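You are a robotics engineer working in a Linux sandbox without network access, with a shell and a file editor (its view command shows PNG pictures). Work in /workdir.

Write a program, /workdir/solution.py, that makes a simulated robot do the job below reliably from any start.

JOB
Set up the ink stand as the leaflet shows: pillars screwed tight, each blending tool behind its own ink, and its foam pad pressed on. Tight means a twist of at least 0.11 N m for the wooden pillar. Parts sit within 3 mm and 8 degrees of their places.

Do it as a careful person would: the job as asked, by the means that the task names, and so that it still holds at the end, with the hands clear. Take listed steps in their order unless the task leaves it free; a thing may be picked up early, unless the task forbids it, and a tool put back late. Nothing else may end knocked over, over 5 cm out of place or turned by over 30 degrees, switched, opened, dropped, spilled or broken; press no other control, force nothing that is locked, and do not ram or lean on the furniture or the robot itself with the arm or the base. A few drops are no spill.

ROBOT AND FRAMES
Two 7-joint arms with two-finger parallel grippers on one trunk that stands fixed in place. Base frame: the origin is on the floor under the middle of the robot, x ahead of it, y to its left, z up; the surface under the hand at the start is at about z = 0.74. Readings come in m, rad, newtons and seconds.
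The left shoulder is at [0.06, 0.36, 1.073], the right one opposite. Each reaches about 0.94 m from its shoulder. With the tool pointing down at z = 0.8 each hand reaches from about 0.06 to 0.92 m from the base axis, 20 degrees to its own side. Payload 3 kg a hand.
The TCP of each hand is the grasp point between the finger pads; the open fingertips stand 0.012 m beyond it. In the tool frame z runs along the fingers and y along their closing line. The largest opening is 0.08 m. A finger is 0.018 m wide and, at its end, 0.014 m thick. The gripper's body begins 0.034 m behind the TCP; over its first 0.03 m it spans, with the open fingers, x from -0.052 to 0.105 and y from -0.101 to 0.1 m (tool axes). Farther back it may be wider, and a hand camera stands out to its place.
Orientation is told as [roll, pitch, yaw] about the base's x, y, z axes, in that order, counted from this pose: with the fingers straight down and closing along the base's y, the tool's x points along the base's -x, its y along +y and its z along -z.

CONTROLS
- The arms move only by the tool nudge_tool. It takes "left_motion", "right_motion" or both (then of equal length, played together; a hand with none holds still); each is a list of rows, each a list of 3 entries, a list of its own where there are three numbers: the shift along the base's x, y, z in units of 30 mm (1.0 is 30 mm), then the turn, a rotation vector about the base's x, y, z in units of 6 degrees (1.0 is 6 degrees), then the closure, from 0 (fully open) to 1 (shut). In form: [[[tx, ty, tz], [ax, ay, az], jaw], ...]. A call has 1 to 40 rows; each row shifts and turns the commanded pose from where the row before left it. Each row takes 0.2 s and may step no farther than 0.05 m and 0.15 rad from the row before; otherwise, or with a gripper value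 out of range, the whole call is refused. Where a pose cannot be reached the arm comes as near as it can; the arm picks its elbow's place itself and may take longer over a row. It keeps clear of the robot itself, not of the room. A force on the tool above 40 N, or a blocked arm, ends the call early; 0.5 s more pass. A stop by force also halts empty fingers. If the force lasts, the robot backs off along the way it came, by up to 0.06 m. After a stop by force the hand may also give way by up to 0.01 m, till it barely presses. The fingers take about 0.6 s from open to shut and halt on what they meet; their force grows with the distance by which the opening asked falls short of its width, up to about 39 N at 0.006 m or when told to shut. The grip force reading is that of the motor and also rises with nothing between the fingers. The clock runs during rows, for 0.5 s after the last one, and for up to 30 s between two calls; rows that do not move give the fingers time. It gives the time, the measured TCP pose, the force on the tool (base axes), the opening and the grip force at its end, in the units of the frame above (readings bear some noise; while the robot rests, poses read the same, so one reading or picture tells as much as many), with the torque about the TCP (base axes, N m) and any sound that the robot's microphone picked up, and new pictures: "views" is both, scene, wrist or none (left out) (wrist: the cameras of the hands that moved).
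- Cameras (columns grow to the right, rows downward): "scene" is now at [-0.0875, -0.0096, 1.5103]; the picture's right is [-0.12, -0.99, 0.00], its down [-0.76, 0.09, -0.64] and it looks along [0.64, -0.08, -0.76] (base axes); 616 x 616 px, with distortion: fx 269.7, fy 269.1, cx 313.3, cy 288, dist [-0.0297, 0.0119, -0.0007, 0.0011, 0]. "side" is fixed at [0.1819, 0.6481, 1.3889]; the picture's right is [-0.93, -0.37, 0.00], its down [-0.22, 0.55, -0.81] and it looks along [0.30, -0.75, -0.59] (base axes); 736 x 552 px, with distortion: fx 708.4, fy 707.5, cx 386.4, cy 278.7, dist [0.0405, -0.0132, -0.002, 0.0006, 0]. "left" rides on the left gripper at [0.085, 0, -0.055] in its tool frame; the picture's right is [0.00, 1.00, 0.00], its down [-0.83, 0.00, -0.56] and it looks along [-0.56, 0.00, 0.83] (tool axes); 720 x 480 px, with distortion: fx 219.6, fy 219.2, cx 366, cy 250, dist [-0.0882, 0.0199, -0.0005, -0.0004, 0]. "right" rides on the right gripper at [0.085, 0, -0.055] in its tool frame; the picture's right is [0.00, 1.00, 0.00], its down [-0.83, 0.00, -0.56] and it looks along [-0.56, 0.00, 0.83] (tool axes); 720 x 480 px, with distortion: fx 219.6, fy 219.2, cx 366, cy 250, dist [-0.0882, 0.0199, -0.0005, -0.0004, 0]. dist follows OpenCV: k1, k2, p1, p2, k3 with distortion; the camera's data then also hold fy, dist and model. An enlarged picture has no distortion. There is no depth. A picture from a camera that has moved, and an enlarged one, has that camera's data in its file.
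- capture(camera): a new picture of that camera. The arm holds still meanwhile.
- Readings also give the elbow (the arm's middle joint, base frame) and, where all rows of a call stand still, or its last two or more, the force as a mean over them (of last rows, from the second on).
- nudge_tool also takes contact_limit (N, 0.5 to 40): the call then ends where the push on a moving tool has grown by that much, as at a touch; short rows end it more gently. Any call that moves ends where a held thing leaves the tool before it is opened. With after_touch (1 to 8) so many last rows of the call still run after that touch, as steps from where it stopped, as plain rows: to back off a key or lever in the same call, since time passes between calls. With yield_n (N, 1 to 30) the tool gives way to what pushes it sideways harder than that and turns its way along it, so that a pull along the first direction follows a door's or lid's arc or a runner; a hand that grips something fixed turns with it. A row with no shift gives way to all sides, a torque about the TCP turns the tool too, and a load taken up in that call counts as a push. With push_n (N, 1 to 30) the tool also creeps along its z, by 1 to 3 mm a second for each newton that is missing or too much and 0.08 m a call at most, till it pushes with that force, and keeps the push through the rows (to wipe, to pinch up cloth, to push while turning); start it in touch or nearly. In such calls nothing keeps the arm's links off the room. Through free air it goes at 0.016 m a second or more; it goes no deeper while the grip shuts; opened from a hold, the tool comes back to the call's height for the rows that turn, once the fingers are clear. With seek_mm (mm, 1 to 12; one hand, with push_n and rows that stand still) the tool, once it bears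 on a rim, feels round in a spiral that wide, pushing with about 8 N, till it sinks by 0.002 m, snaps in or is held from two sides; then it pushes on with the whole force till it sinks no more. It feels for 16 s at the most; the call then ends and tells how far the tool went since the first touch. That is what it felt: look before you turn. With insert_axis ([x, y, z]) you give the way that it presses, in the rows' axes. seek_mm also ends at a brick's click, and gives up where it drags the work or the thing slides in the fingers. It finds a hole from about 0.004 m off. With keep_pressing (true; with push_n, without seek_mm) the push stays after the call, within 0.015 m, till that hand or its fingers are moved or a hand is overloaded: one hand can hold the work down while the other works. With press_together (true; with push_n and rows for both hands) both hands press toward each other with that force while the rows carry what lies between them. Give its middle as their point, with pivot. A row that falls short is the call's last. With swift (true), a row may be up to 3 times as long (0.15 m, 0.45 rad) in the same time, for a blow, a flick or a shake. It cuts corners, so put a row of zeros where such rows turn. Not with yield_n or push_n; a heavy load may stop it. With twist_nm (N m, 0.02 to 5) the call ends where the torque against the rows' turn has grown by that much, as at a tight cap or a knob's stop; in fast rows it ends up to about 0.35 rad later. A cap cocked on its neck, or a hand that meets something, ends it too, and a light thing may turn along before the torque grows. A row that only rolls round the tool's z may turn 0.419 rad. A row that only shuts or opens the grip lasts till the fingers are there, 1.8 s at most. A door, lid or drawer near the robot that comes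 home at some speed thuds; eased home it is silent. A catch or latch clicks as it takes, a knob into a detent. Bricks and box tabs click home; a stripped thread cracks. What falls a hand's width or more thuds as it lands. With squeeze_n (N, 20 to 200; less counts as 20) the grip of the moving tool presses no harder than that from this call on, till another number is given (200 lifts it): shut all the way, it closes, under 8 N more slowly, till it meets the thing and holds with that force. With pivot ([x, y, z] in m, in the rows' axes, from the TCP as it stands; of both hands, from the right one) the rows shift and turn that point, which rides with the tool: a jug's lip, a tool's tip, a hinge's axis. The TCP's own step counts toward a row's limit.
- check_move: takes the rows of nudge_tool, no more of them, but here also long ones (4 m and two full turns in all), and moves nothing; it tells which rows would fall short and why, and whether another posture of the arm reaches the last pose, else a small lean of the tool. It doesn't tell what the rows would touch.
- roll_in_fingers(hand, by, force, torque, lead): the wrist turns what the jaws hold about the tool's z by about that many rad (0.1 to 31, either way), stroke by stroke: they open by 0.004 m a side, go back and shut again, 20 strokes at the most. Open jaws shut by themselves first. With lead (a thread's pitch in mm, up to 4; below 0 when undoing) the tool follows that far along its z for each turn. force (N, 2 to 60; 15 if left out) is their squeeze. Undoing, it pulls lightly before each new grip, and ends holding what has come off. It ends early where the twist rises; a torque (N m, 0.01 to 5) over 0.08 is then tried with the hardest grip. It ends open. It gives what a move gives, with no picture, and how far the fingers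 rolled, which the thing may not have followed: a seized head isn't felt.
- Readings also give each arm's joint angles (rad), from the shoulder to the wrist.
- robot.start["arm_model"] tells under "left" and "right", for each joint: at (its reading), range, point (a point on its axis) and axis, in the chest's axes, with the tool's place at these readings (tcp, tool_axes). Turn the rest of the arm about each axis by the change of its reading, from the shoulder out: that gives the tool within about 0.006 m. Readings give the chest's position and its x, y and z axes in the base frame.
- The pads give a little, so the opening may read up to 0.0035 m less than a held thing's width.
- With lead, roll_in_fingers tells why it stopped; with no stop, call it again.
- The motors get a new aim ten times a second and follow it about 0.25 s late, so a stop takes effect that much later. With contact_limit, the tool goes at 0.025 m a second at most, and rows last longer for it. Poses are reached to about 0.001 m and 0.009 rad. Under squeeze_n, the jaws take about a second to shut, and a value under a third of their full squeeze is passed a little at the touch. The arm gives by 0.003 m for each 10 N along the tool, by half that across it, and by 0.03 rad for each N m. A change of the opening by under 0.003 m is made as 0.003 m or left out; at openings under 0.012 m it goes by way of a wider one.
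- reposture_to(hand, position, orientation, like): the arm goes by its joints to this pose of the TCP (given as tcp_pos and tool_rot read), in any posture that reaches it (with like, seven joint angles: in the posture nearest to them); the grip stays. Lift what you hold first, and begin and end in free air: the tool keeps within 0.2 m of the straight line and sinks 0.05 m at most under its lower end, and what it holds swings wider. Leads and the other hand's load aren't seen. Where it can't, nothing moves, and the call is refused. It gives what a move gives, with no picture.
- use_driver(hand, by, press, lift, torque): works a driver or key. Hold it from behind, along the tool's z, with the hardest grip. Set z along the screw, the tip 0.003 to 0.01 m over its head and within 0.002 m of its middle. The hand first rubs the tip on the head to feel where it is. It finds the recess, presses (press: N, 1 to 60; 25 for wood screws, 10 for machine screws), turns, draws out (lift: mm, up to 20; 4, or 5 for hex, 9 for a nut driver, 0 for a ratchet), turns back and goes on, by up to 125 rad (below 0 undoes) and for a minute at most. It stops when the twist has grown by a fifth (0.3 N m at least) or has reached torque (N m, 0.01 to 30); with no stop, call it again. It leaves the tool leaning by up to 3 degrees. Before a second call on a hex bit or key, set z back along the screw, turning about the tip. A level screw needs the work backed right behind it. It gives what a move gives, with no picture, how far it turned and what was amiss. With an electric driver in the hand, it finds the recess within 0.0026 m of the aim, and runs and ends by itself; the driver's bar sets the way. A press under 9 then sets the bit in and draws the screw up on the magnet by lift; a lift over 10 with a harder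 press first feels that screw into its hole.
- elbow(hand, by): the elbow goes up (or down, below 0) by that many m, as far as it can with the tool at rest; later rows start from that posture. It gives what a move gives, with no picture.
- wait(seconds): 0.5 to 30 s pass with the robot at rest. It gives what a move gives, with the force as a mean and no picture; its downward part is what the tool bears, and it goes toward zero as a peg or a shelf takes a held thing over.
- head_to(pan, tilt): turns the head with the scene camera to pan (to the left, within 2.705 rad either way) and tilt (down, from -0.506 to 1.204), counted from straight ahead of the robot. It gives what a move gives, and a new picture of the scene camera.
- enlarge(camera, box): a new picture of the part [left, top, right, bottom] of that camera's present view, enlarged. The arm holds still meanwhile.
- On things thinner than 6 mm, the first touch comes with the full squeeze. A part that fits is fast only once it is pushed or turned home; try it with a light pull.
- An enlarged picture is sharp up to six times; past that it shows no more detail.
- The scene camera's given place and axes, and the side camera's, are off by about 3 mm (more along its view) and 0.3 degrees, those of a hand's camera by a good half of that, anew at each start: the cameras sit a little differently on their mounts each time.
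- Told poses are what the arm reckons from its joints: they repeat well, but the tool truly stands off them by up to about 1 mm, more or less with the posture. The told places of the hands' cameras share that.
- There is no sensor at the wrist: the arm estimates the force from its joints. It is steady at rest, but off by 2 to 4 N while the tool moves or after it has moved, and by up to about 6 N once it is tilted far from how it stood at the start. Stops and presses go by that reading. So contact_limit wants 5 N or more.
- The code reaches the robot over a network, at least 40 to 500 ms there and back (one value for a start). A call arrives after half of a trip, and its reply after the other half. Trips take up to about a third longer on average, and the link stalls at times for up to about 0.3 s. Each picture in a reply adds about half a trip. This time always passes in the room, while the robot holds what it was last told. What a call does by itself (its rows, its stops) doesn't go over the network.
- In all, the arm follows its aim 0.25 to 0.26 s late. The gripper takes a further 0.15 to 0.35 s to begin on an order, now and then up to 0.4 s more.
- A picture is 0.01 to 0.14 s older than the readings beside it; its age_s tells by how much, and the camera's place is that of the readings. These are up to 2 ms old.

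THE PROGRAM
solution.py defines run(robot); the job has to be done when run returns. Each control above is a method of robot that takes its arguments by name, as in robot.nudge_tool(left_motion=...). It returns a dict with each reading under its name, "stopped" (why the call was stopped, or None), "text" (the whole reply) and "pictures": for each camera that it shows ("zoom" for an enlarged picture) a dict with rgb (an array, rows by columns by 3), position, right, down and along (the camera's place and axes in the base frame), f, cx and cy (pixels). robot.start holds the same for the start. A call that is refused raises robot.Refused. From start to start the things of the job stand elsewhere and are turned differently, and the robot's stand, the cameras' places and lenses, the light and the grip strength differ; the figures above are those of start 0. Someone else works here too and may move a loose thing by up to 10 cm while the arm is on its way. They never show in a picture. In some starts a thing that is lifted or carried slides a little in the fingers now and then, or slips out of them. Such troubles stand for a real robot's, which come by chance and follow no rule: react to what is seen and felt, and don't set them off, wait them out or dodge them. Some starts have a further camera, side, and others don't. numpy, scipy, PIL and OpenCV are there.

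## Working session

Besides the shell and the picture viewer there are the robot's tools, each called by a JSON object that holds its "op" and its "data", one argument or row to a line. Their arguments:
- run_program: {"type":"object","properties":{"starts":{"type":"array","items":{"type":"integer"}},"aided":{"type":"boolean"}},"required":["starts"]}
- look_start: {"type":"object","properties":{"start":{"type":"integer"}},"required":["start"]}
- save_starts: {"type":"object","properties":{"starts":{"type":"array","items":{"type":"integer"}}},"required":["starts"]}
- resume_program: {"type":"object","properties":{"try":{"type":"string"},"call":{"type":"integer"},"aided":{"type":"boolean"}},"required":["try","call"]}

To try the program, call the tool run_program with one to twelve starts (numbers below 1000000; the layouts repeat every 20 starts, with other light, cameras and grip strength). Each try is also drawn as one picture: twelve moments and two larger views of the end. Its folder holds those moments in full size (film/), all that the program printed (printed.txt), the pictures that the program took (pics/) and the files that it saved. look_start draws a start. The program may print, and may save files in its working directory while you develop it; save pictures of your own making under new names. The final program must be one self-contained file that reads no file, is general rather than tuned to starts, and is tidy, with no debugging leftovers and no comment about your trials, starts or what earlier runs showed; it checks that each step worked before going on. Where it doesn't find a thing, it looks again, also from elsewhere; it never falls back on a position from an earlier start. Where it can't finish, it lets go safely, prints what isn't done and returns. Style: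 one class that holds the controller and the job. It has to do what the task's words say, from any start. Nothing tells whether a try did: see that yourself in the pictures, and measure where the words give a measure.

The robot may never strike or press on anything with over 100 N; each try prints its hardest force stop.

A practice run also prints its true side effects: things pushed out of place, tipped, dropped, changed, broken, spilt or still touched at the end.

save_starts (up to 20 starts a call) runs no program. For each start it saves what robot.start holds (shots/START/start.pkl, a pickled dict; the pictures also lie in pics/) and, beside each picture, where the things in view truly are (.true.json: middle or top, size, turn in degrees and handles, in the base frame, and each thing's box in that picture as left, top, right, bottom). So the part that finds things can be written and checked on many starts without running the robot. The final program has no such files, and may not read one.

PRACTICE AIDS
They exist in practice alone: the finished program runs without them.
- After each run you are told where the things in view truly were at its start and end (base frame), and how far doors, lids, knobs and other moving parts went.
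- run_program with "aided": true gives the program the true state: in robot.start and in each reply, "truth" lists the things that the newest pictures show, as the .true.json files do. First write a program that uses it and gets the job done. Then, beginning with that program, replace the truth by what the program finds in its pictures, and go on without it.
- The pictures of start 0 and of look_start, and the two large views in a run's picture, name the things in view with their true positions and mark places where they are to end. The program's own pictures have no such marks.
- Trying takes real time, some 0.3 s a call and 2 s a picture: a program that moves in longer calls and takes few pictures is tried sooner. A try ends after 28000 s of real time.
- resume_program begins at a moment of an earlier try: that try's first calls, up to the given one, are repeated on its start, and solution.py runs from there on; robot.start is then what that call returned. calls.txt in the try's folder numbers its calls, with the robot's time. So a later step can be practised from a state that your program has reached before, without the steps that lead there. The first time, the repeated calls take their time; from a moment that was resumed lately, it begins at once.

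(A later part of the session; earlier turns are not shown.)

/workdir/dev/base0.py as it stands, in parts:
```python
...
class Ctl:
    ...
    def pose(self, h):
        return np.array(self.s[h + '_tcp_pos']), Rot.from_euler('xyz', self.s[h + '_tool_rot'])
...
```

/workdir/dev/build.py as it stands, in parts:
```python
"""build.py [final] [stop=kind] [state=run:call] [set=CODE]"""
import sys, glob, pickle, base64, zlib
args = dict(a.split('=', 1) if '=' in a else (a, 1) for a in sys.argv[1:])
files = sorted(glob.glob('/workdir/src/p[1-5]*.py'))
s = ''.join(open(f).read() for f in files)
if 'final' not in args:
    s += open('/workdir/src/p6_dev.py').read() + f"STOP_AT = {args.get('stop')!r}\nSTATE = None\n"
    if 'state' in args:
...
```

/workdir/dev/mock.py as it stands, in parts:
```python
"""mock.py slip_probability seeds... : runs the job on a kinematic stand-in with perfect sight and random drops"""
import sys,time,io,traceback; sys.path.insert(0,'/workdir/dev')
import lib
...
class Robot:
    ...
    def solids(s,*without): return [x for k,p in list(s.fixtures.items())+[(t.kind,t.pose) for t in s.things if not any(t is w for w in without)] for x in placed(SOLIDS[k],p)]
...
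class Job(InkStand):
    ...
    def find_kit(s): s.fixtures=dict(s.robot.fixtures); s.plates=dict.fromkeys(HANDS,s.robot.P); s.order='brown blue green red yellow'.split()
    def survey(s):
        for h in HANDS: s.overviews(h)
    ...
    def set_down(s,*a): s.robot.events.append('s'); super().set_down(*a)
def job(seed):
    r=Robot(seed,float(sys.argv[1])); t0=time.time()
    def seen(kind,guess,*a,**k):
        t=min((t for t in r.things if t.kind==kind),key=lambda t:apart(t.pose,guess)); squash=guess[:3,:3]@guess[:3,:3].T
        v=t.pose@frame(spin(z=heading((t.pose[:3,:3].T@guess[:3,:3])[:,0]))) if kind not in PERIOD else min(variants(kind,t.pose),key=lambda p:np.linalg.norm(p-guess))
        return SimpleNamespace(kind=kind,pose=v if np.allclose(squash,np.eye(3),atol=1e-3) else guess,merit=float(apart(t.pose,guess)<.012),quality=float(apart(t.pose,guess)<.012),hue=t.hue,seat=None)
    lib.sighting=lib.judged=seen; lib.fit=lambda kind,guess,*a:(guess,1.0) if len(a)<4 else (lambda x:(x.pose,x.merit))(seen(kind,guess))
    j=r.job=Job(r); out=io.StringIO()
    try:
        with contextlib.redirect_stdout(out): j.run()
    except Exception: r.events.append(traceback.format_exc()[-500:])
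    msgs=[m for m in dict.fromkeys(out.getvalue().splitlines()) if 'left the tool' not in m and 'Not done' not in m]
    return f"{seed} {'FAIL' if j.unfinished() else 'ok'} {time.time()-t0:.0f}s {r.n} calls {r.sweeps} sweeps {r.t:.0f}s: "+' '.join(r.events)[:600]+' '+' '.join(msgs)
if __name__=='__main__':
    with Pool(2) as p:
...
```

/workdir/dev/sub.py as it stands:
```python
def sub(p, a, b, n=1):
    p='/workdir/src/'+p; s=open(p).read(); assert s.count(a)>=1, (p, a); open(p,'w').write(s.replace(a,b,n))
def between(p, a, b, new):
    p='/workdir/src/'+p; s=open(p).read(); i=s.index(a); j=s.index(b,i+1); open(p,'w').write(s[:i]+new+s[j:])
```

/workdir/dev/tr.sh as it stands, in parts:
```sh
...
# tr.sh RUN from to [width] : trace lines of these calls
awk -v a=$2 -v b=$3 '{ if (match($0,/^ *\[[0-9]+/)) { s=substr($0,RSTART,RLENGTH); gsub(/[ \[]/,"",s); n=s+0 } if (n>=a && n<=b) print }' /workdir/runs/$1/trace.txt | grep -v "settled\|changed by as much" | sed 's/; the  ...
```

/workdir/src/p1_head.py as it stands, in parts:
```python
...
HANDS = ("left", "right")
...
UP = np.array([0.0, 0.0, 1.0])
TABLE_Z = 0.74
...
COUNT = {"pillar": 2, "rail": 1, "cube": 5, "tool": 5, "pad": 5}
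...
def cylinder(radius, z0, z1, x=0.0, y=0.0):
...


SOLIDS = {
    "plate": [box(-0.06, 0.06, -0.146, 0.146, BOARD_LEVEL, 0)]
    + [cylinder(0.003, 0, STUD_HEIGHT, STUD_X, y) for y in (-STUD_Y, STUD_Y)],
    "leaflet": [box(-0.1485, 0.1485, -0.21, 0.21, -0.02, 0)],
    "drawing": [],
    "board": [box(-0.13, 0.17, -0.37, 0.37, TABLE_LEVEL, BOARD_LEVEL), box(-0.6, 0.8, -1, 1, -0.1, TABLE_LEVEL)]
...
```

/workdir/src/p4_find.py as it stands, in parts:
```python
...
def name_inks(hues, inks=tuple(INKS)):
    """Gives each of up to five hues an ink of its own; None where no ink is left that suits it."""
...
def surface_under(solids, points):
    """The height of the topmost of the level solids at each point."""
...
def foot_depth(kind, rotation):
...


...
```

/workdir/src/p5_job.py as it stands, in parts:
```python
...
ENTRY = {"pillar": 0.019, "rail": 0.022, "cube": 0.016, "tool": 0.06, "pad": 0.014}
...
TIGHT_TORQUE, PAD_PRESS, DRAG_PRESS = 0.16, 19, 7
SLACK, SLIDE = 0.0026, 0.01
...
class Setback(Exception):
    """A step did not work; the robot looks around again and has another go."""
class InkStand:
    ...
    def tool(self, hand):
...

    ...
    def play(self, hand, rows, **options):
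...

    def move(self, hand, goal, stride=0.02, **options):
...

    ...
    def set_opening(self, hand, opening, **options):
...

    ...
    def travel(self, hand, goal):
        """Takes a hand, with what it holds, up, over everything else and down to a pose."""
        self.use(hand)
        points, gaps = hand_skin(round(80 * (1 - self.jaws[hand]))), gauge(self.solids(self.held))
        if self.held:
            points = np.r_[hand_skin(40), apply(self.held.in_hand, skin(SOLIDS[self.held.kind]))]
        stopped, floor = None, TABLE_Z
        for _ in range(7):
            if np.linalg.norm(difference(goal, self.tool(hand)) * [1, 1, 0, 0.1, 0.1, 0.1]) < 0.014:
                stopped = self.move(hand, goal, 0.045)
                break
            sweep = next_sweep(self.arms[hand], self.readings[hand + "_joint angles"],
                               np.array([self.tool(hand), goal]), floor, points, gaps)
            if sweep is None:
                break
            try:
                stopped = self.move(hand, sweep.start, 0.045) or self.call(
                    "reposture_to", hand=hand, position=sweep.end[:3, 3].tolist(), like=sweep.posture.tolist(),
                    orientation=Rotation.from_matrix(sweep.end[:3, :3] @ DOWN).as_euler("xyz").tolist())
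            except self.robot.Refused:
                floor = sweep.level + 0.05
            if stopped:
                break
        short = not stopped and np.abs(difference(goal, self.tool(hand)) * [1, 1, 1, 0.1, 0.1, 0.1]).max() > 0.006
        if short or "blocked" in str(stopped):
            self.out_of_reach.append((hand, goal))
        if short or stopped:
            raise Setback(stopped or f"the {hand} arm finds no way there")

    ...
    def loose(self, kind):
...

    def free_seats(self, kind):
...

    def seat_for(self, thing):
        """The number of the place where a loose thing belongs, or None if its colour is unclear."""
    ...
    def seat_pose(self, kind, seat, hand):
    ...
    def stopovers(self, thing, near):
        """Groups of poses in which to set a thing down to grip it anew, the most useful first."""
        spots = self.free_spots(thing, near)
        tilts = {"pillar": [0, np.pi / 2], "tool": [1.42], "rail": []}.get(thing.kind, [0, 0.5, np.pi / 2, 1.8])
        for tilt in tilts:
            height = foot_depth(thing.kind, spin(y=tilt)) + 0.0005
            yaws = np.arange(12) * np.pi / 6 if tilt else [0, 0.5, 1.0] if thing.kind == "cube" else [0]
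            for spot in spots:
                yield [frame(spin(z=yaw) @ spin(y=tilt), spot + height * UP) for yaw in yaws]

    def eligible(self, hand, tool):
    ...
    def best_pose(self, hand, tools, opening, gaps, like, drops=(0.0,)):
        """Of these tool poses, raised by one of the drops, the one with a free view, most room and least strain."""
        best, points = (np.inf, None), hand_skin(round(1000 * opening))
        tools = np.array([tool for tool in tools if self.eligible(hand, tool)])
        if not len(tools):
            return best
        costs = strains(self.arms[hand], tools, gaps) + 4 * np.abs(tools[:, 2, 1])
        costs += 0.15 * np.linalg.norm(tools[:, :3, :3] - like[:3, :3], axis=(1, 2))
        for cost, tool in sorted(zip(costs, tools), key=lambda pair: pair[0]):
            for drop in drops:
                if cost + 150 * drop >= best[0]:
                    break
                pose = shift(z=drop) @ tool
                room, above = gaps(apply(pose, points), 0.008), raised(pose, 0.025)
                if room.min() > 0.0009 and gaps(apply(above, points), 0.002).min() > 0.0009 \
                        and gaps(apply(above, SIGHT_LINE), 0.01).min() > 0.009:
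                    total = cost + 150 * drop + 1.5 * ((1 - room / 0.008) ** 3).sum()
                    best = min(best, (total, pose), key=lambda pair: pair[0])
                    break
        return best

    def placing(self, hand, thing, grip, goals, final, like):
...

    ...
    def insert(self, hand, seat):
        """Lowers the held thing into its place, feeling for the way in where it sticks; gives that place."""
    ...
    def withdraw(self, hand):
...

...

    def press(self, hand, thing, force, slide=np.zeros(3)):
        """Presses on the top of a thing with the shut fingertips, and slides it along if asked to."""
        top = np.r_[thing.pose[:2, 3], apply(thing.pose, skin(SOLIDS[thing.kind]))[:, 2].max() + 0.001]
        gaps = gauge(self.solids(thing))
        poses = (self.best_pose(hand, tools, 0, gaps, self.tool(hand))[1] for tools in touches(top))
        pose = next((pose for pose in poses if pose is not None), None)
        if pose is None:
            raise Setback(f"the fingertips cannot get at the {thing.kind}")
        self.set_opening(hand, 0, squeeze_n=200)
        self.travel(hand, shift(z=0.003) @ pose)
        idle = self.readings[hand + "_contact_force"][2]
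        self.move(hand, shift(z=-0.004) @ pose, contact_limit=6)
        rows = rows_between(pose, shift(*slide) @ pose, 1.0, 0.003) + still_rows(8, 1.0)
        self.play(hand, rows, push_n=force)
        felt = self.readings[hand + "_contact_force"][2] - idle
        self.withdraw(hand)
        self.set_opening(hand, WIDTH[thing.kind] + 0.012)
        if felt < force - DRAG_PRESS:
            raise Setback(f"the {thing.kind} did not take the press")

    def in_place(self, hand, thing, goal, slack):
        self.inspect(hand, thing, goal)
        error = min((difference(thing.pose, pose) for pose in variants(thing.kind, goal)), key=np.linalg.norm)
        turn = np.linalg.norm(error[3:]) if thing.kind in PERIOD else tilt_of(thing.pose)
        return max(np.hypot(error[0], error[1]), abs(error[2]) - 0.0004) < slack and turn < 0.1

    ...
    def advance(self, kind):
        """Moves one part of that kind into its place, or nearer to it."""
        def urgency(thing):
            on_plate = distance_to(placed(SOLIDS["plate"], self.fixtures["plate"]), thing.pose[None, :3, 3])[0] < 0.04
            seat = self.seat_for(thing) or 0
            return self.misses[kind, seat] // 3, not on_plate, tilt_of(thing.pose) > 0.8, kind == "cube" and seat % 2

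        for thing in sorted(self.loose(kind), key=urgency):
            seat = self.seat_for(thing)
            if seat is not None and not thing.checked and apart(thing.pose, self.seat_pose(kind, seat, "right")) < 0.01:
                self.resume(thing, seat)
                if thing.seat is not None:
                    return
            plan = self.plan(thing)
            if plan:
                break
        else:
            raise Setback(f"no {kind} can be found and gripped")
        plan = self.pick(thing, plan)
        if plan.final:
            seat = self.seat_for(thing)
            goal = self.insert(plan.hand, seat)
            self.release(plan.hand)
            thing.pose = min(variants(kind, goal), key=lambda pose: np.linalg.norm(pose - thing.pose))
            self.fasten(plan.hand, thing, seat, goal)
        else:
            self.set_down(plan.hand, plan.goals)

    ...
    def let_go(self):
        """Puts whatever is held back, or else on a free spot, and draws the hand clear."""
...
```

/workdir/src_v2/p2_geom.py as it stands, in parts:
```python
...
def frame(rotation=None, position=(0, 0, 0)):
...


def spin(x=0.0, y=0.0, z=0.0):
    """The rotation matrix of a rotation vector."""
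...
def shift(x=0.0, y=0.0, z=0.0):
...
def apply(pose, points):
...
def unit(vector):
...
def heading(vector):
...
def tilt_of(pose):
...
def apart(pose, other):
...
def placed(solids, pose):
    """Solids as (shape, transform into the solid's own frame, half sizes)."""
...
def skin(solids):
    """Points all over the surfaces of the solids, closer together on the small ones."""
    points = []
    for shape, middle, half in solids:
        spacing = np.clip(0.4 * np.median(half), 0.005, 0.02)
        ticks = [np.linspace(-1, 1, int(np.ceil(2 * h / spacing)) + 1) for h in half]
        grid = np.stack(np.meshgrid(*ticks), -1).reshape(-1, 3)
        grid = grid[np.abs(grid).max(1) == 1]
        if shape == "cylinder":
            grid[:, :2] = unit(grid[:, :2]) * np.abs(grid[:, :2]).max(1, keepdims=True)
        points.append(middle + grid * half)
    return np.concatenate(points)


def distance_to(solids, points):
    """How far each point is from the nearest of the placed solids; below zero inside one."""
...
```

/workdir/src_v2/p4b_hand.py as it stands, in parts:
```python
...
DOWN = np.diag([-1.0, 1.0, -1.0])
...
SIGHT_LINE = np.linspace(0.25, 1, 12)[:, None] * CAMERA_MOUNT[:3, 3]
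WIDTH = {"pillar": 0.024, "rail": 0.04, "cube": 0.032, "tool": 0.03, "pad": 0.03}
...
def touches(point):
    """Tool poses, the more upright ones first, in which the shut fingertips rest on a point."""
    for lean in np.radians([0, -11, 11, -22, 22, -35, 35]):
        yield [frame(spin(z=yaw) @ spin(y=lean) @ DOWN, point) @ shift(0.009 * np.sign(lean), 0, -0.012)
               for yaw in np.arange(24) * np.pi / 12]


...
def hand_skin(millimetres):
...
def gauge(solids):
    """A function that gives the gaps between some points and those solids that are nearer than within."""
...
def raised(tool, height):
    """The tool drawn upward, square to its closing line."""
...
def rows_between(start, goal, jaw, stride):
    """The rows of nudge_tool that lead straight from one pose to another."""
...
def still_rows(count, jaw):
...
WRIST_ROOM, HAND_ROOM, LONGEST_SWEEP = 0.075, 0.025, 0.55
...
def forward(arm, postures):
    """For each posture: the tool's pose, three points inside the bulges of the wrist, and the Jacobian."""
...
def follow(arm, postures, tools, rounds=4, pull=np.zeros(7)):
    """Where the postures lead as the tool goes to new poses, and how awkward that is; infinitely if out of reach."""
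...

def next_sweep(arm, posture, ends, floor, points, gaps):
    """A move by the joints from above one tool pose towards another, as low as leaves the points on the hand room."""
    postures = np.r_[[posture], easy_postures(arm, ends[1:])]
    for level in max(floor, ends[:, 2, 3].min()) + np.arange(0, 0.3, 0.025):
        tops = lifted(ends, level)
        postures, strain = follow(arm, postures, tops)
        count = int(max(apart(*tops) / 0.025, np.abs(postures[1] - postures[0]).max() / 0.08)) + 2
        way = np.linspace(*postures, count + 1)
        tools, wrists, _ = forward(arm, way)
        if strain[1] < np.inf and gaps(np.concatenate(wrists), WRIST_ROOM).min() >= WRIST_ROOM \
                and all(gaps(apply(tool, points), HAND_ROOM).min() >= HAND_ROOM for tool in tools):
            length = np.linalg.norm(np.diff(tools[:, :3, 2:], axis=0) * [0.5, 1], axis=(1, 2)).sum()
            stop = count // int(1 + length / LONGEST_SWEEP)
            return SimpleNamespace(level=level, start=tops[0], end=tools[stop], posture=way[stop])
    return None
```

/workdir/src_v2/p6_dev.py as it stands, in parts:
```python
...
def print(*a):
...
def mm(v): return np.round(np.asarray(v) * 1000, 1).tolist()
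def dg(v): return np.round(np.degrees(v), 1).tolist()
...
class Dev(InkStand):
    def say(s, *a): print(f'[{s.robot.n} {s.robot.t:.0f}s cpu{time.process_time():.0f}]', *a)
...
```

```bash
cd /workdir && cat > dev/t_drop.py <<'E'
"""t_drop.py kind tilt first count : one thing is dropped somewhere on its way; can the mock job recover it?"""
import sys; sys.path.insert(0,'/workdir/dev')
import mock
from mock import *
def setup(kind,tilt,seed):
    r=Robot(seed,0); j=r.job=Job(r); j.find_kit(); rng=r.rng; patch(r)
    for k in COUNT:
        L=[t for t in r.things if t.kind==k]; n=len(L) if k!=kind else rng.integers(len(L)); rng.shuffle(L)
        for i,t in enumerate(L):
            g=j.seat_pose(k,i if k in('pillar','rail') else j.order.index(name_inks([t.hue])[0]),'right')
            if i<n: t.pose=g; j.things.append(SimpleNamespace(kind=k,pose=g,hue=t.hue,seat=i if k in('pillar','rail') else j.order.index(name_inks([t.hue])[0]),merit=1,checked=True))
            elif i==n: me,goal=t,g
        if k==kind: break
    for k in range(9999):
        a=rng.uniform(); p=me.pose[:3,3]*(1-a)+a*goal[:3,3]+rng.normal(size=3)*(.012 if tilt==0 else .035); R=spin(z=rng.uniform(0,6.3) if kind!='rail' else rng.normal()*.15)@spin(y=tilt)
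        g=[x for n,q in r.fixtures.items() for x in placed(SOLIDS[n][:2 if n=='board' else 1],q)]; p[2]=surface_under(g,p[None])[0]+foot_depth(kind,R)
        if distance_to(r.solids(me),apply(frame(R,p),skin(SOLIDS[kind]))).min()>-.0005 and (tilt or surface_under(r.solids(me),p[None])[0]<p[2]): break
    me.pose=frame(R,p); j.overviews=lambda h:[]; j.working='right'; j.survey()
    j.me=min(j.things,key=lambda t:apart(t.pose,me.pose)); j.loose=lambda k:[j.me] if j.me.seat is None else []
    return r,j,me
def job3(a):
    r,j,me=setup(*a); d=lambda:f"{(apply(inverse(r.P),me.pose[:3,3])*1000).round().astype(int).tolist()}t{np.degrees(tilt_of(me.pose)):.0f}h{np.degrees(heading(me.pose[:3,2 if tilt_of(me.pose)%3>.2 else 0])):.0f}".replace(' ',''); out=[d()]
    try:
        for k in range(7):
            j.advance(a[0])
            if j.me.seat is not None: return a[2],k+1,[e for e in r.events if e!='s'][:3] and out+r.events[:4]
            out.append(d())
    except Setback as e: out.append(str(e).replace('can be found and gripped',''))
    return a[2],0,out[:4]
if __name__=='__main__':
    kind,tilt,first,count=sys.argv[1],eval(sys.argv[2]),int(sys.argv[3]),int(sys.argv[4]); N=[]
    with Pool(2) as p:
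        for seed,n,out in p.imap(job3,[(kind,tilt,s) for s in range(first,first+count)]):
            N.append(n)
            if out and sum(x==0 for x in N)<=int(sys.argv[5] if len(sys.argv)>5 else 12): print(seed,n,*out,flush=True)
    print(kind,tilt,'moves needed (0 = failed):',np.bincount(N))
E
python - <<'E'
s=open('/workdir/dev/mock.py').read()
s=s.replace("def job(seed):\n    r=Robot(seed,float(sys.argv[1])); t0=time.time()\n","def patch(r):\n").replace("    j=r.job=Job(r); out=io.StringIO()","def job(seed):\n    r=Robot(seed,float(sys.argv[1])); t0=time.time(); patch(r)\n    j=r.job=Job(r); out=io.StringIO()")
open('/workdir/dev/mock.py','w').write(s)
E
export OMP_NUM_THREADS=1; python dev/t_drop.py pillar np.pi/2 0 60; python dev/t_drop.py cube 0 0 60; python dev/t_drop.py pad 0 0 60;  python dev/t_drop.py tool 1.42 0 40; python dev/t_drop.py rail 0 0 20
```

```text
6 2 [1,-206,-6]t90h119 [20,-40,33]t0h120 LIMIT7:0.04 LIMIT7:0.04 LIMIT7:0.04 LIMIT7:0.04
13 0 [138,-161,-6]t90h-144 no pillar 
30 0 [77,-26,-6]t90h-83 no pillar 
33 0 [73,-82,-6]t90h87 no pillar 
51 0 [86,-150,-6]t90h78 no pillar 
53 0 [91,-115,-6]t90h105 no pillar 
56 0 [191,-188,-16]t90h85 no pillar 
pillar 1.5707963267948966 moves needed (0 = failed): [ 6  0 49  5]
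7 2 [-51,-77,10]t0h-135 [100,0,-8]t0h0 HIT-1 s
10 0 [-15,-172,-8]t0h-56 no cube 
22 0 [-18,-85,10]t0h40 no cube 
34 0 [9,-96,10]t0h-35 no cube 
35 0 [-20,23,10]t0h-32 no cube 
36 1 [-55,-51,10]t0h-44 HIT-3
38 0 [-28,-85,10]t0h158 the right arm finds no way there
39 0 [7,-233,-8]t0h83 no cube 
42 1 [-43,-10,10]t0h-76 HIT-3 HIT-3
50 0 [-35,-43,10]t0h-144 no cube 
52 0 [-24,-1,10]t0h28 no cube 
54 0 [2,-89,10]t0h46 no cube 
cube 0 moves needed (0 = failed): [ 9 48  3]
0 0 [8,-20,6]t0h-97 no pad 
1 0 [-22,160,-13]t0h119 no pad 
2 0 [4,163,-12]t0h153 no pad 
3 0 [57,-7,5]t0h155 no pad 
4 0 [2,2,6]t0h-25 no pad 
5 0 [-2,140,5]t0h-36 no pad 
7 0 [-2,102,6]t0h92 no pad 
11 0 [4,36,6]t0h-121 no pad 
12 0 [-28,243,-12]t0h-25 no pad 
13 0 [2,3,5]t0h90 no pad 
18 0 [38,172,-12]t0h-32 no pad 
22 1 [14,191,-12]t0h152 HIT-2 HIT-2
23 0 [-34,119,6]t0h171 no pad 
26 1 [-2,206,-13]t0h-97 HIT-1 HIT-1
pad 0 moves needed (0 = failed): [27 33]
0 0 [-2,-103,16]t81h-111 no tool 
1 0 [56,29,16]t81h-88 no tool 
3 0 [51,44,16]t81h106 no tool 
4 0 [54,24,16]t81h-34 no tool 
7 0 [109,177,-2]t81h-178 no tool 
8 0 [114,180,-2]t81h87 [100,20,1]t81h180 there is no way to grip the tool
9 0 [52,-44,16]t81h175 no tool 
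10 0 [82,166,-2]t81h-23 no tool 
11 0 [52,98,16]t81h-136 no tool 
12 0 [34,170,-2]t81h-50 no tool 
13 0 [45,73,16]t81h103 no tool 
15 0 [85,46,-2]t81h-78 no tool 
tool 1.42 moves needed (0 = failed): [30 10]
rail 0 moves needed (0 = failed): [ 0 20]
```

```bash
cd /workdir && grep -h -A4 "NOT IN PLACE cube" runs/0{12,14,16,19,20,21}*/trace.txt | grep "PLACE\|pushed" | sed 's/ cpu[0-9]*//' | cut -c1-110 | head -30; for r in 016_start15 019_start28 021_start27 021_start25; do n=$(grep -m1 -o "\[[0-9]*\] [a-z_]* stopped.*left the tool" runs/$r/trace.txt | grep -o "[0-9]*" | head -1); echo $r $(sed -n "$((n-4)),${n}p" runs/$r/calls.txt); done
```

```text
[335 747s] NOT IN PLACE cube [0.3, 0.1, 3.2] 14.0
  [339] pushed [0.3933, -0.0395, 0.7931] [1.3, 0.0, 5.2] [1.53, 0.08, 4.51]
[275 682s] NOT IN PLACE cube [-0.1, -1.1, 3.2] 14.4
  [279] pushed [0.394, -0.0297, 0.7933] [0.7, -1.9, 6.7] [0.64, -1.49, 4.72]
[400 1036s] NOT IN PLACE cube [-6.6, 1.2, 0.1] 176.1
  [404] pushed [0.4, 0.0116, 0.7894] [-2.1, 0.4, 6.2] [-2.28, 0.21, 5.87]
[407 1048s] NOT IN PLACE cube [-4.7, 2.0, -6.7] 179.7
  [411] pushed [0.4001, 0.0128, 0.7787] [0.0, -0.7, 7.0] [0.16, -1.38, 4.78]
016_start15 123 348.8 s nudge_tool 124 350.0 s nudge_tool 125 351.0 s nudge_tool 126 351.9 s nudge_tool 127 356.4 s nudge_tool
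019_start28 237 615.2 s nudge_tool 238 617.2 s nudge_tool 239 618.9 s nudge_tool 240 620.5 s nudge_tool 241 622.2 s reposture_to
021_start27 282 652.4 s nudge_tool 283 654.6 s nudge_tool 284 656.4 s nudge_tool 285 657.8 s nudge_tool 286 659.0 s nudge_tool
021_start25 125 313.0 s nudge_tool 126 315.3 s nudge_tool 127 316.4 s nudge_tool 128 317.8 s nudge_tool 129 319.1 s nudge_tool
```

```bash
cd /workdir && PYTHONPATH=dev python - <<'E'
from sub import *
f='p5_job.py'
between(f,'    def press(self','    def in_place','''    def touch_pose(self, hand, thing, slide):
        """A pose with the shut fingertips on top of a thing and room to slide it, or None."""
        points = apply(thing.pose, skin(SOLIDS[thing.kind]))
        gaps = gauge([(shape, into @ shift(*share * slide), half)
                      for shape, into, half in self.solids(thing) for share in (0, 0.5, 1)])
        for lead in (0, 0.009) if np.linalg.norm(slide) > 0.014 else (0,):
            top = np.r_[thing.pose[:2, 3], points[:, 2].max() + 0.001] + lead * unit(slide)
            for tools in touches(top):
                _, pose = self.best_pose(hand, tools, 0, gaps, self.tool(hand))
                if pose is not None:
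                    return pose
        return None

    def press(self, hand, thing, force, slide=np.zeros(3)):
        """Presses on the top of a thing with the shut fingertips, and slides it along if asked to."""
        pose = self.touch_pose(hand, thing, slide)
        if pose is None:
            raise Setback(f"the fingertips cannot get at the {thing.kind}")
        self.set_opening(hand, 0, squeeze_n=200)
        self.travel(hand, shift(z=0.003) @ pose)
        idle = self.readings[hand + "_contact_force"][2]
        self.move(hand, shift(z=-0.004) @ pose, contact_limit=6)
        rows = rows_between(pose, shift(*slide) @ pose, 1.0, 0.003) + still_rows(8, 1.0)
        self.play(hand, rows, push_n=force)
        felt = self.readings[hand + "_contact_force"][2] - idle
        self.withdraw(hand)
        self.set_opening(hand, WIDTH[thing.kind] + 0.012)
        if felt < force - DRAG_PRESS:
            raise Setback(f"the {thing.kind} did not take the press")

    def drag_clear(self, thing):
        """Slides a thing that the fingers cannot get around to where there is more room; tells whether it could."""
        solids, body = self.solids(thing), apply(shift(z=0.004) @ thing.pose, skin(SOLIDS[thing.kind]))
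        halo = thing.pose[:3, 3] + skin([cylinder(0.03, 0, 0.01), cylinder(0.07, 0.04, 0.09)])

        def room(slide):
            gaps = [distance_to(solids, body + share * slide).min() for share in np.linspace(0, 1, 5)]
            return np.minimum(distance_to(solids, halo + slide), 0.02).mean() * (min(gaps) > min(gaps[0], 0) - 0.0005)

        slides = [length * spin(z=k * np.pi / 8)[:, 0] for length in (0.015, 0.03, 0.045) for k in range(16)]
        hands = sorted(HANDS, key=lambda hand: np.linalg.norm(thing.pose[:3, 3] - self.arms[hand].points[0]))
        for slide, hand in itertools.product(sorted(slides, key=room)[:-9:-1], hands):
            if room(slide) > room(0 * slide) and self.touch_pose(hand, thing, slide) is not None:
                self.press(hand, thing, DRAG_PRESS, slide)
                return True
        return False

''')
sub(f,'''        else:
            raise Setback(f"no {kind} can be found and gripped")
''','''        else:
            dragged = any(self.drag_clear(thing) for thing in self.loose(kind) if self.seat_for(thing) is not None)
            raise Setback(f"a {kind} had to be dragged clear" if dragged else f"no {kind} can be found and gripped")
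''')
sub('p4b_hand.py','[0, -11, 11, -22, 22, -35, 35]','[0, -11, 11, -22, 22, -35, 35, 50]')
s=open('dev/t_drop.py').read()
s=s.replace("""            j.advance(a[0])
""","""            try: j.advance(a[0])
            except Setback as e:
                if 'dragged' not in str(e) and 'no way' not in str(e): raise
                me.pose[2,3]=surface_under([x for n,q in r.fixtures.items() for x in placed(SOLIDS[n][:2 if n=='board' else 1],q)],me.pose[None,:3,3])[0]+foot_depth(a[0],me.pose[:3,:3]); j.me.pose=me.pose.copy(); j.let_go(); out.append('drag' if 'dragged' in str(e) else 'noway')
""").replace("out[:4]","out[:6]")
open('dev/t_drop.py','w').write(s)
E
export OMP_NUM_THREADS=1; python dev/t_drop.py pillar np.pi/2 0 60; python dev/t_drop.py cube 0 0 60; python dev/t_drop.py pad 0 0 60;  python dev/t_drop.py tool 1.42 0 40
```

```text
6 2 [1,-206,-6]t90h119 [20,-40,33]t0h120 LIMIT7:0.04 LIMIT7:0.04 LIMIT7:0.04 LIMIT7:0.04
30 0 [77,-26,-6]t90h-83 drag [88,1,-6]t90h-83 no pillar 
pillar 1.5707963267948966 moves needed (0 = failed): [ 1  0 49  6  3  0  1]
7 2 [-51,-77,10]t0h-135 [100,0,-8]t0h0 HIT-1 s
36 1 [-55,-51,10]t0h-44 HIT-3
38 2 [-28,-85,10]t0h158 noway [-32,-88,10]t0h158 LIMIT1:0.05 LIMIT1:0.13 LIMIT1:0.13 LIMIT1:0.13
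42 1 [-43,-10,10]t0h-76 HIT-3 HIT-3
54 2 [2,-89,10]t0h46 drag [-43,-88,10]t0h46 HIT-3
cube 0 moves needed (0 = failed): [ 0 48  8  4]
0 0 [8,-20,6]t0h-97 no pad 
2 2 [4,163,-12]t0h153 drag [-27,195,-12]t0h153 LIMIT6:0.01 LIMIT6:0.01 LIMIT6:0.02 LIMIT6:0.02
3 2 [57,-7,5]t0h155 drag [102,-7,-13]t0h155 LIMIT4:0.02 LIMIT4:0.10 LIMIT4:0.04 LIMIT4:0.04
4 0 [2,2,6]t0h-25 no pad 
5 2 [-2,140,5]t0h-36 drag [-34,171,-13]t0h-36 refused refused refused
7 2 [-2,102,6]t0h92 drag [-19,144,6]t0h92 HIT-2
11 0 [4,36,6]t0h-121 no pad 
13 0 [2,3,5]t0h90 no pad 
18 0 [38,172,-12]t0h-32 no pad 
22 1 [14,191,-12]t0h152 HIT-2 HIT-2
26 1 [-2,206,-13]t0h-97 HIT-1 HIT-1
27 0 [5,66,6]t0h125 no pad 
32 1 [-36,121,6]t0h15 HIT-1 HIT-2
34 0 [-1,63,6]t0h-85 no pad 
35 1 [-2,211,-13]t0h-150 HIT-1 HIT-1
36 2 [-6,232,-13]t0h8 drag [-47,215,-13]t0h8 HIT-2
38 0 [7,4,6]t0h147 no pad 
39 4 [0,68,5]t0h-176 drag [0,113,5]t0h-176 drag [-17,155,-13]t0h-176 drag [-35,196,-13]t0h-176 LIMIT1:0.02 LIMIT1:0.02 LIMIT1:0.02 LIMIT1:0.02
41 2 [5,143,5]t0h126 drag [-27,174,-13]t0h126 refused refused
45 1 [-35,123,5]t0h-99 HIT-1 HIT-2
48 0 [4,62,5]t0h55 no pad 
50 0 [13,170,-12]t0h64 drag [13,185,-12]t0h64 no pad 
55 2 [5,313,-13]t0h15 drag [-40,313,-13]t0h15 LIMIT4:0.01 LIMIT4:0.01 LIMIT4:0.01 LIMIT4:0.01
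56 2 [0,124,5]t0h23 drag [-18,166,-13]t0h23 LIMIT6:0.01 LIMIT6:0.01 LIMIT6:0.02 LIMIT6:0.03
pad 0 moves needed (0 = failed): [10 33 16  0  1]
1 0 [56,29,16]t81h-88 drag [98,12,-2]t81h-88 drag [98,-18,-2]t81h-88 drag
3 0 [51,44,16]t81h106 no tool 
8 4 [114,180,-2]t81h87 [100,20,1]t81h180 noway [100,20,1]t81h180 drag [142,3,1]t81h180 HIT-1 s
9 0 [52,-44,16]t81h175 no tool 
11 0 [52,98,16]t81h-136 no tool 
12 0 [34,170,-2]t81h-50 no tool 
13 0 [45,73,16]t81h103 no tool 
15 0 [85,46,-2]t81h-78 drag [103,4,-2]t81h-78 drag [124,-17,-2]t81h-78 drag
16 0 [54,-6,16]t81h-109 drag [99,-6,-2]t81h-109 drag [144,-6,-2]t81h-109 drag
17 2 [95,-23,-2]t81h-140 drag [137,-6,-2]t81h-140 HIT-1
19 0 [55,32,16]t81h-102 drag [97,15,-2]t81h-102 drag [138,-2,-2]t81h-102 drag
21 0 [2,37,16]t81h-108 no tool 
22 0 [110,152,-2]t81h78 drag [152,134,-2]t81h78 drag [179,123,-12]t81h78 drag
24 0 [36,-22,16]t81h-66 no tool 
tool 1.42 moves needed (0 = failed): [21 10  3  3  1  2]
```

```bash
cd /workdir && cat > /tmp/dbg.py <<'E'
import sys; sys.path.insert(0,'/workdir/dev')
from t_drop import *
import t_drop, traceback
class L(list):
    last=None
    def append(s,e):
        st=[f.name for f in traceback.extract_stack() if 'p5_job' in f.filename][:-2]; key=(e[:4],st)
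        if key!=s.last and e!='s':
            r=s.r; h=r.job.working; T=r.tools[h]; pts=apply(T,hand_skin(round(r.open[h]*1000)))
            who=min([(distance_to(placed(SOLIDS[k],p),pts).min().round(4),k) for k,p in list(r.fixtures.items())+[(t.kind+'',t.pose) for t in r.things if t is not r.held]])
            print(' ',e,'>'.join(st),h,(apply(inverse(r.P),T[:3,3])*1000).round(),np.degrees(Rotation.from_matrix(T[:3,:3]@DOWN).as_euler('xyz')).round(),round(r.open[h],3),who if 'HIT' in e else r.q[h][0].round(2))
        s.last=key; super().append(e)
_s=setup
def setup2(*a):
    r,j,me=_s(*a); r.events=L(); r.events.r=r; return r,j,me
t_drop.setup=setup2
for a in eval(sys.argv[1]): print(a); print(job3(a)[:2])
E
OMP_NUM_THREADS=1 python /tmp/dbg.py "[('cube',0,36),('cube',0,38),('pad',0,22),('pad',0,3),('pad',0,55),('pad',0,5),('pad',0,2),('pillar',np.pi/2,6),('tool',1.42,8)]"
```

```text
('cube', 0, 36)
  HIT-3 advance>pick>grasp>move left [-59. -47.  34.] [  0. -17. -44.] 0.031 (np.float64(-0.0026), 'rail')
(36, 1)
('cube', 0, 38)
  LIMIT1:0.05 let_go>move right [-25. -88. 124.] [  0. -11.   0.] 0.0 [ 2.92  0.2  -2.3   2.86  0.16  0.26  0.46]
  LIMIT1:0.13 advance>resume>hold_camera>travel>move right [-26. -88. 142.] [  0. -11.   0.] 0.0 [ 2.99  0.27 -2.37  2.85  0.24  0.34  0.4 ]
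  refused advance>resume>hold_camera right [-26. -88. 142.] [  0. -11.   0.] 0.044 [ 2.99  0.27 -2.37  2.85  0.24  0.34  0.4 ]
  LIMIT1:0.20 advance>resume>hold_camera>travel>move right [-26. -88. 170.] [  0. -11.   0.] 0.044 [ 3.06  0.37 -2.43  2.84  0.3   0.45  0.35]
  refused advance>resume>hold_camera right [-26. -88. 170.] [  0. -11.   0.] 0.044 [ 3.06  0.37 -2.43  2.84  0.3   0.45  0.35]
  LIMIT1:0.23 advance>resume>hold_camera>travel>move right [-26. -88. 195.] [  0. -11.   0.] 0.044 [ 3.09  0.45 -2.47  2.82  0.33  0.55  0.32]
(38, 2)
('pad', 0, 22)
  HIT-2 advance>pick>travel>move right [ 12. 191.  33.] [  0.  32. 180.] 0.042 (np.float64(-0.0015), 'rail')
(22, 1)
('pad', 0, 3)
  LIMIT4:0.02 advance><genexpr>>drag_clear>press left [105.  -6.  22.] [ 0. 50. 15.] 0.0 [0.34 1.67 0.31 0.09 0.24 2.08 0.75]
  LIMIT4:0.06 advance><genexpr>>drag_clear>press>withdraw>move left [114.  -6.  35.] [ 0. 50. 15.] 0.0 [0.35 1.67 0.53 0.04 0.01 2.12 0.76]
(3, 2)
('pad', 0, 55)
  LIMIT4:0.01 let_go>move left [-33. 313.  82.] [ -0. -11.  -0.] 0.042 [-0.14 -0.11  0.28  3.04  0.14  0.02 -0.  ]
  LIMIT4:0.01 advance>pick>travel>move left [-33. 313. 142.] [ -0. -11.  -0.] 0.042 [-0.06 -0.4   0.21  3.05  0.18  0.3  -0.03]
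(55, 2)
('pad', 0, 5)
  refused advance>pick left [-33. 171. 142.] [  0. -35.   0.] 0.042 [ 1.68  0.46 -1.03  2.51  0.35 -0.09  0.44]
(5, 2)
('pad', 0, 2)
  LIMIT6:0.01 advance><genexpr>>drag_clear>press left [-19. 187.   4.] [ -0. -35.   0.] 0.0 [ 0.6   0.65 -0.16  2.5   0.34 -0.58  0.16]
  LIMIT6:0.01 advance><genexpr>>drag_clear>press>withdraw>move left [-27. 195.  18.] [ -0. -35.   0.] 0.0 [ 0.59  0.6  -0.16  2.55  0.33 -0.58  0.15]
(2, 2)
('pillar', 1.5707963267948966, 6)
  LIMIT7:0.04 advance>pick>grasp>feel_to>move right [  -8. -189.   -2.] [  0. -14. -61.] 0.036 [ 0.45  0.37 -0.27  2.59 -0.87  0.18  2.12]
  LIMIT7:0.04 advance>pick>grasp>set_opening right [  -8. -189.   -2.] [  0. -14. -61.] 0.036 [ 0.45  0.37 -0.27  2.59 -0.87  0.18  2.12]
  LIMIT7:0.02 advance>pick>grasp>move right [  -8. -189.    7.] [  0. -14. -61.] 0.023 [ 0.44  0.34 -0.25  2.6  -0.85  0.2   2.1 ]
(6, 2)
('tool', 1.42, 8)
  HIT-1 advance>pick>grasp>move right [114. 179.  10.] [  0. -19.  87.] 0.029 (np.float64(-0.0014), 'rail')
(8, 4)
```

```bash
cd /workdir && PYTHONPATH=dev python - <<'E'
from sub import *
f='p5_job.py'
sub('p2_geom.py','''        spacing = np.clip(0.4 * np.median(half), 0.005, 0.02)
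        ticks = [np.linspace(-1, 1, int(np.ceil(2 * h / spacing)) + 1) for h in half]
''','''        spacings = np.clip(0.4 * np.median(half), 0.005, (0.009, 0.02, 0.009) if shape == "box" else 0.02)
        ticks = [np.linspace(-1, 1, int(count) + 1) for count in np.ceil(2 * half / spacings)]
''')
sub(f,'''                room, above = gaps(apply(pose, points), 0.008), raised(pose, 0.025)
                if room.min() > 0.0009 and gaps(apply(above, points), 0.002).min() > 0.0009 \\
                        and gaps(apply(above, SIGHT_LINE), 0.01).min() > 0.009:
''','''                room, way = gaps(apply(pose, points), 0.008), [raised(pose, height) for height in (0.025, 0.05)]
                if room.min() > 0.0009 and gaps(apply(way[0], SIGHT_LINE), 0.01).min() > 0.009 \\
                        and all(gaps(apply(above, points), 0.002).min() > 0.0009 for above in way):
''')
sub(f,'''        stopped, floor = None, TABLE_Z
        for _ in range(7):
''','''        stopped, floor, longest = None, TABLE_Z, LONGEST_SWEEP
        for _ in range(14):
''')
sub(f,'''floor, points, gaps)''','''floor, longest, points, gaps)''')
sub(f,'''                floor = sweep.level + 0.05
''','''                floor, longest = min(sweep.level + 0.04, TABLE_Z + 0.3), 0.65 * longest
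''')
sub('p4b_hand.py','ends, floor, points, gaps','ends, floor, longest, points, gaps')
sub('p4b_hand.py','length / LONGEST_SWEEP','length / longest')
sub('p4b_hand.py','stop = count // int(1 + length / longest)','stop = max(1, count // int(1 + length / longest))')
E
OMP_NUM_THREADS=1 python /tmp/dbg.py "[('cube',0,36),('cube',0,38),('pad',0,22),('tool',1.42,8)]" | grep -v LIMIT | cut -c1-170; grep -n "ADVANCE" runs/021_start37/trace.txt | sed 's/.*\[\([0-9]*\) .*ADVANCE /\1:/' | tr '\n' ' '; grep -n "ADVANCE" runs/020_start38/trace.txt | sed 's/.*\[\([0-9]*\) .*ADVANCE /\1:/' | tr '\n' ' '; OMP_NUM_THREADS=1 python dev/t_drop.py cube np.pi/2 0 30 8;  OMP_NUM_THREADS=1 python dev/t_drop.py cube np.pi 0 20 6
```

```text
('cube', 0, 36)
(36, 2)
('cube', 0, 38)
  refused advance>resume>hold_camera right [-26. -88. 142.] [  0. -11.   0.] 0.044 [ 2.99  0.27 -2.37  2.85  0.24  0.34  0.4 ]
(38, 2)
('pad', 0, 22)
  HIT-2 advance>pick>travel>move right [ 12. 191.  33.] [  0.  32. 180.] 0.042 (np.float64(-0.0015), 'rail')
(22, 1)
('tool', 1.42, 8)
(8, 3)
74:pillar 97:pillar 126:pillar 144:pillar 171:rail 189:cube 211:cube 231:cube 250:cube 267:cube 289:tool 315:tool 338:tool 357:tool 377:tool 397:pad 424:pad 448:pad 473:pad 497:pad 74:pillar 96:pillar 125:pillar 146:pillar 171:rail 194:cube 221:cube 240:cube 269:cube 298:cube 319:tool 339:tool 357:tool 379:tool 398:tool 419:pad 441:pad 467:pad 493:pad 517:pad 544:pad 4 0 [45,19,16]t90h64 no cube 
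6 0 [-10,-139,16]t90h44 [0,-180,-2]t90h60 [0,-180,-2]t90h120 [0,-180,-2]t90h120 [0,-180,-2]t90h120 [0,-180,-2]t90h120
cube 1.5707963267948966 moves needed (0 = failed): [ 2  5 15  6  2]
1 0 [40,-246,-8]t180h18 [0,-180,-2]t90h120 [0,-180,-2]t90h120 [0,-180,-2]t90h120 [0,-180,-2]t90h120 [0,-180,-2]t90h120
4 0 [45,19,10]t180h-116 no cube 
6 0 [-10,-139,10]t180h-136 drag [-27,-181,-8]t180h-136 drag [-27,-226,-8]t180h-136 [0,-180,-2]t90h120
12 0 [-64,-244,-8]t180h-138 [-40,-200,-2]t90h120 [0,-180,-2]t90h120 [0,-180,-2]t90h120 [0,-180,-2]t90h120 [0,-180,-2]t90h120
13 0 [-105,-228,-8]t180h149 [-60,-200,-2]t90h120 [0,-180,-2]t90h120 [0,-180,-2]t90h120 [0,-180,-2]t90h120 [0,-180,-2]t90h120
15 5 [-92,-137,-8]t180h-55 drag [-137,-137,-18]t180h-55 drag [-179,-154,-18]t180h-55 [-80,-200,-2]t90h0 [-60,-200,-8]t0h-60 LIMIT4:0.01 LIMIT4:0.02 LIMIT4:0.02 LIMIT4:0.02
17 0 [-56,-176,-8]t180h86 [0,-180,-2]t90h120 [0,-180,-2]t90h120 [0,-180,-2]t90h120 [0,-180,-2]t90h120 [0,-180,-2]t90h120
18 4 [-1,67,10]t180h-8 drag [-46,67,10]t180h-8 [-100,80,-2]t90h30 [-100,80,-8]t0h30 LIMIT7:0.04 LIMIT7:0.14 LIMIT7:0.14 LIMIT7:0.14
cube 3.141592653589793 moves needed (0 = failed): [6 0 2 7 3 2]
```

```bash
cd /workdir && PYTHONPATH=dev python - <<'E'
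from sub import *
f='p5_job.py'
sub(f,'''            yaws = np.arange(12) * np.pi / 6 if tilt else [0, 0.5, 1.0] if thing.kind == "cube" else [0]
            for spot in spots:
                yield [frame(spin(z=yaw) @ spin(y=tilt), spot + height * UP) for yaw in yaws]
''','''            sectors = (np.arange(12).reshape(4, 3) + 5 * self.moves) * np.pi / 6
            for yaws, spot in itertools.product(sectors if tilt else sectors[:1], spots):
                yield [frame(spin(z=yaw) @ spin(y=tilt), spot + height * UP)
                       for yaw in (yaws if tilt or thing.kind == "cube" else [0])]
''')
E
cat > dev/x_drop.py <<'E'
_insert = Dev.insert
def insert(s, hand, seat):
    kind = s.held.kind
    if not hasattr(s, 'rng'): s.rng = np.random.default_rng(int(1e6 * abs(s.plates['right'][0, 3])) + SEED); s.todo = list(INJECT)
    if kind in s.todo and (s.rng.random() < .6 or len(s.free_seats(kind)) <= s.todo.count(kind)) and not getattr(s, 'just', None) == (kind, len(s.free_seats(kind))):
        s.todo.remove(kind); s.just = kind, len(s.free_seats(kind)); a = s.rng.uniform(.1, 1)
        _, place = s.placing(hand, s.held, inverse(s.held.in_hand), [s.seat_pose(kind, seat, hand)], True, s.tool(hand)); place = shift(z=ENTRY[kind] + SLIDE) @ place
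        points = np.r_[hand_skin(40), apply(s.held.in_hand, skin(SOLIDS[kind]))]
        sw = next_sweep(s.arms[hand], s.readings[hand + '_joint angles'], np.array([s.tool(hand), place]), TABLE_Z, 9, points, gauge(s.solids(s.held)))
        q0 = follow(s.arms[hand], np.array([s.readings[hand + '_joint angles']]), sw.start[None])[0]
        s.travel(hand, forward(s.arms[hand], q0 * (1 - a) + a * sw.posture)[0][0])
        s.say('Note INJECT', kind, round(a, 2), mm(apply(inverse(s.plates[hand]), (s.tool(hand) @ s.held.in_hand)[:3, 3])))
        s.set_opening(hand, WIDTH[kind] + .006); s.play(hand, still_rows(3, s.jaws[hand]))
        raise Setback('injected')
    return _insert(s, hand, seat)
Dev.insert = insert
_press = Dev.press
def press(s, hand, thing, force, slide=np.zeros(3)):
    if slide.any(): s.say('Note DRAG', thing.kind, mm(apply(inverse(s.plates[hand]), thing.pose[:3, 3])), dg(tilt_of(thing.pose)), 'by', mm(slide))
    _press(s, hand, thing, force, slide)
Dev.press = press
E
OMP_NUM_THREADS=1 python dev/t_drop.py cube np.pi 0 20 6 | tail -4 | cut -c1-200; OMP_NUM_THREADS=1 timeout 500 python dev/mock.py 0 $(seq 0 19) | cut -c1-150 | sed 's/ calls.*sweeps//'
```

```text
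13 0 [-105,-228,-8]t180h149 [-60,-200,-2]t90h30 [0,-180,-2]t90h60 [0,-180,-2]t90h60 [0,-180,-2]t90h60 [0,-180,-2]t90h60
15 5 [-92,-137,-8]t180h-55 drag [-137,-137,-18]t180h-55 drag [-179,-154,-18]t180h-55 [-80,-200,-2]t90h0 [-60,-200,-8]t0h-60 LIMIT4:0.01 LIMIT4:0.02 LIMIT4:0.02 LIMIT4:0.02
18 4 [-1,67,10]t180h-8 drag [-46,67,10]t180h-8 [-100,80,-2]t90h30 [-100,80,-8]t0h30 LIMIT7:0.04 LIMIT7:0.14 LIMIT7:0.14 LIMIT7:0.14
cube 3.141592653589793 moves needed (0 = failed): [6 0 2 6 2 3 1]
0 ok 32s 380 546s: s s 
1 ok 32s 370 528s: s s 
2 ok 27s 336 484s:  
3 ok 29s 355 519s: s 
4 ok 32s 381 558s: s s 
5 ok 28s 362 519s: s 
6 ok 31s 376 552s: s s 
7 ok 31s 371 534s: s 
8 ok 33s 405 579s: s s s 
9 ok 29s 336 476s:  
10 ok 32s 375 540s: s s 
11 ok 32s 383 544s: s s 
12 ok 32s 388 552s: s s 
13 ok 33s 395 570s: s s 
14 ok 25s 354 495s:  
15 ok 31s 388 572s: s s 
16 ok 31s 361 532s: s 
17 ok 31s 388 556s: s s 
18 ok 34s 407 582s: s s 
19 ok 30s 368 535s: s 
```

```bash
cd /workdir && sed -i 's/            try: j.advance(a\[0\])/            try: j.moves+=1; j.advance(a[0])/; s/for k in range(7):/for k in range(10):/' dev/t_drop.py && OMP_NUM_THREADS=1 python dev/t_drop.py cube np.pi 0 20 6 | grep -v LIMIT | cut -c1-200; python dev/build.py stop=tool extra=dev/x_drop.py set='SEED=0;INJECT=["pillar","pillar","rail","cube","cube","cube"]'
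```

```text
4 0 [45,19,10]t180h-116 no cube 
14 5 [-22,-82,10]t180h79 drag [-64,-99,-8]t180h79 drag [-109,-99,-8]t180h79 [-80,-200,-2]t90h-0 [-60,-200,-8]t0h180 s HIT-2 s
cube 3.141592653589793 moves needed (0 = failed): [1 0 2 8 4 3 1 0 1]
['/workdir/src/p1_head.py', '/workdir/src/p2_geom.py', '/workdir/src/p3_vision.py', '/workdir/src/p4_find.py', '/workdir/src/p4b_hand.py', '/workdir/src/p5_job.py'] 1758 lines
```

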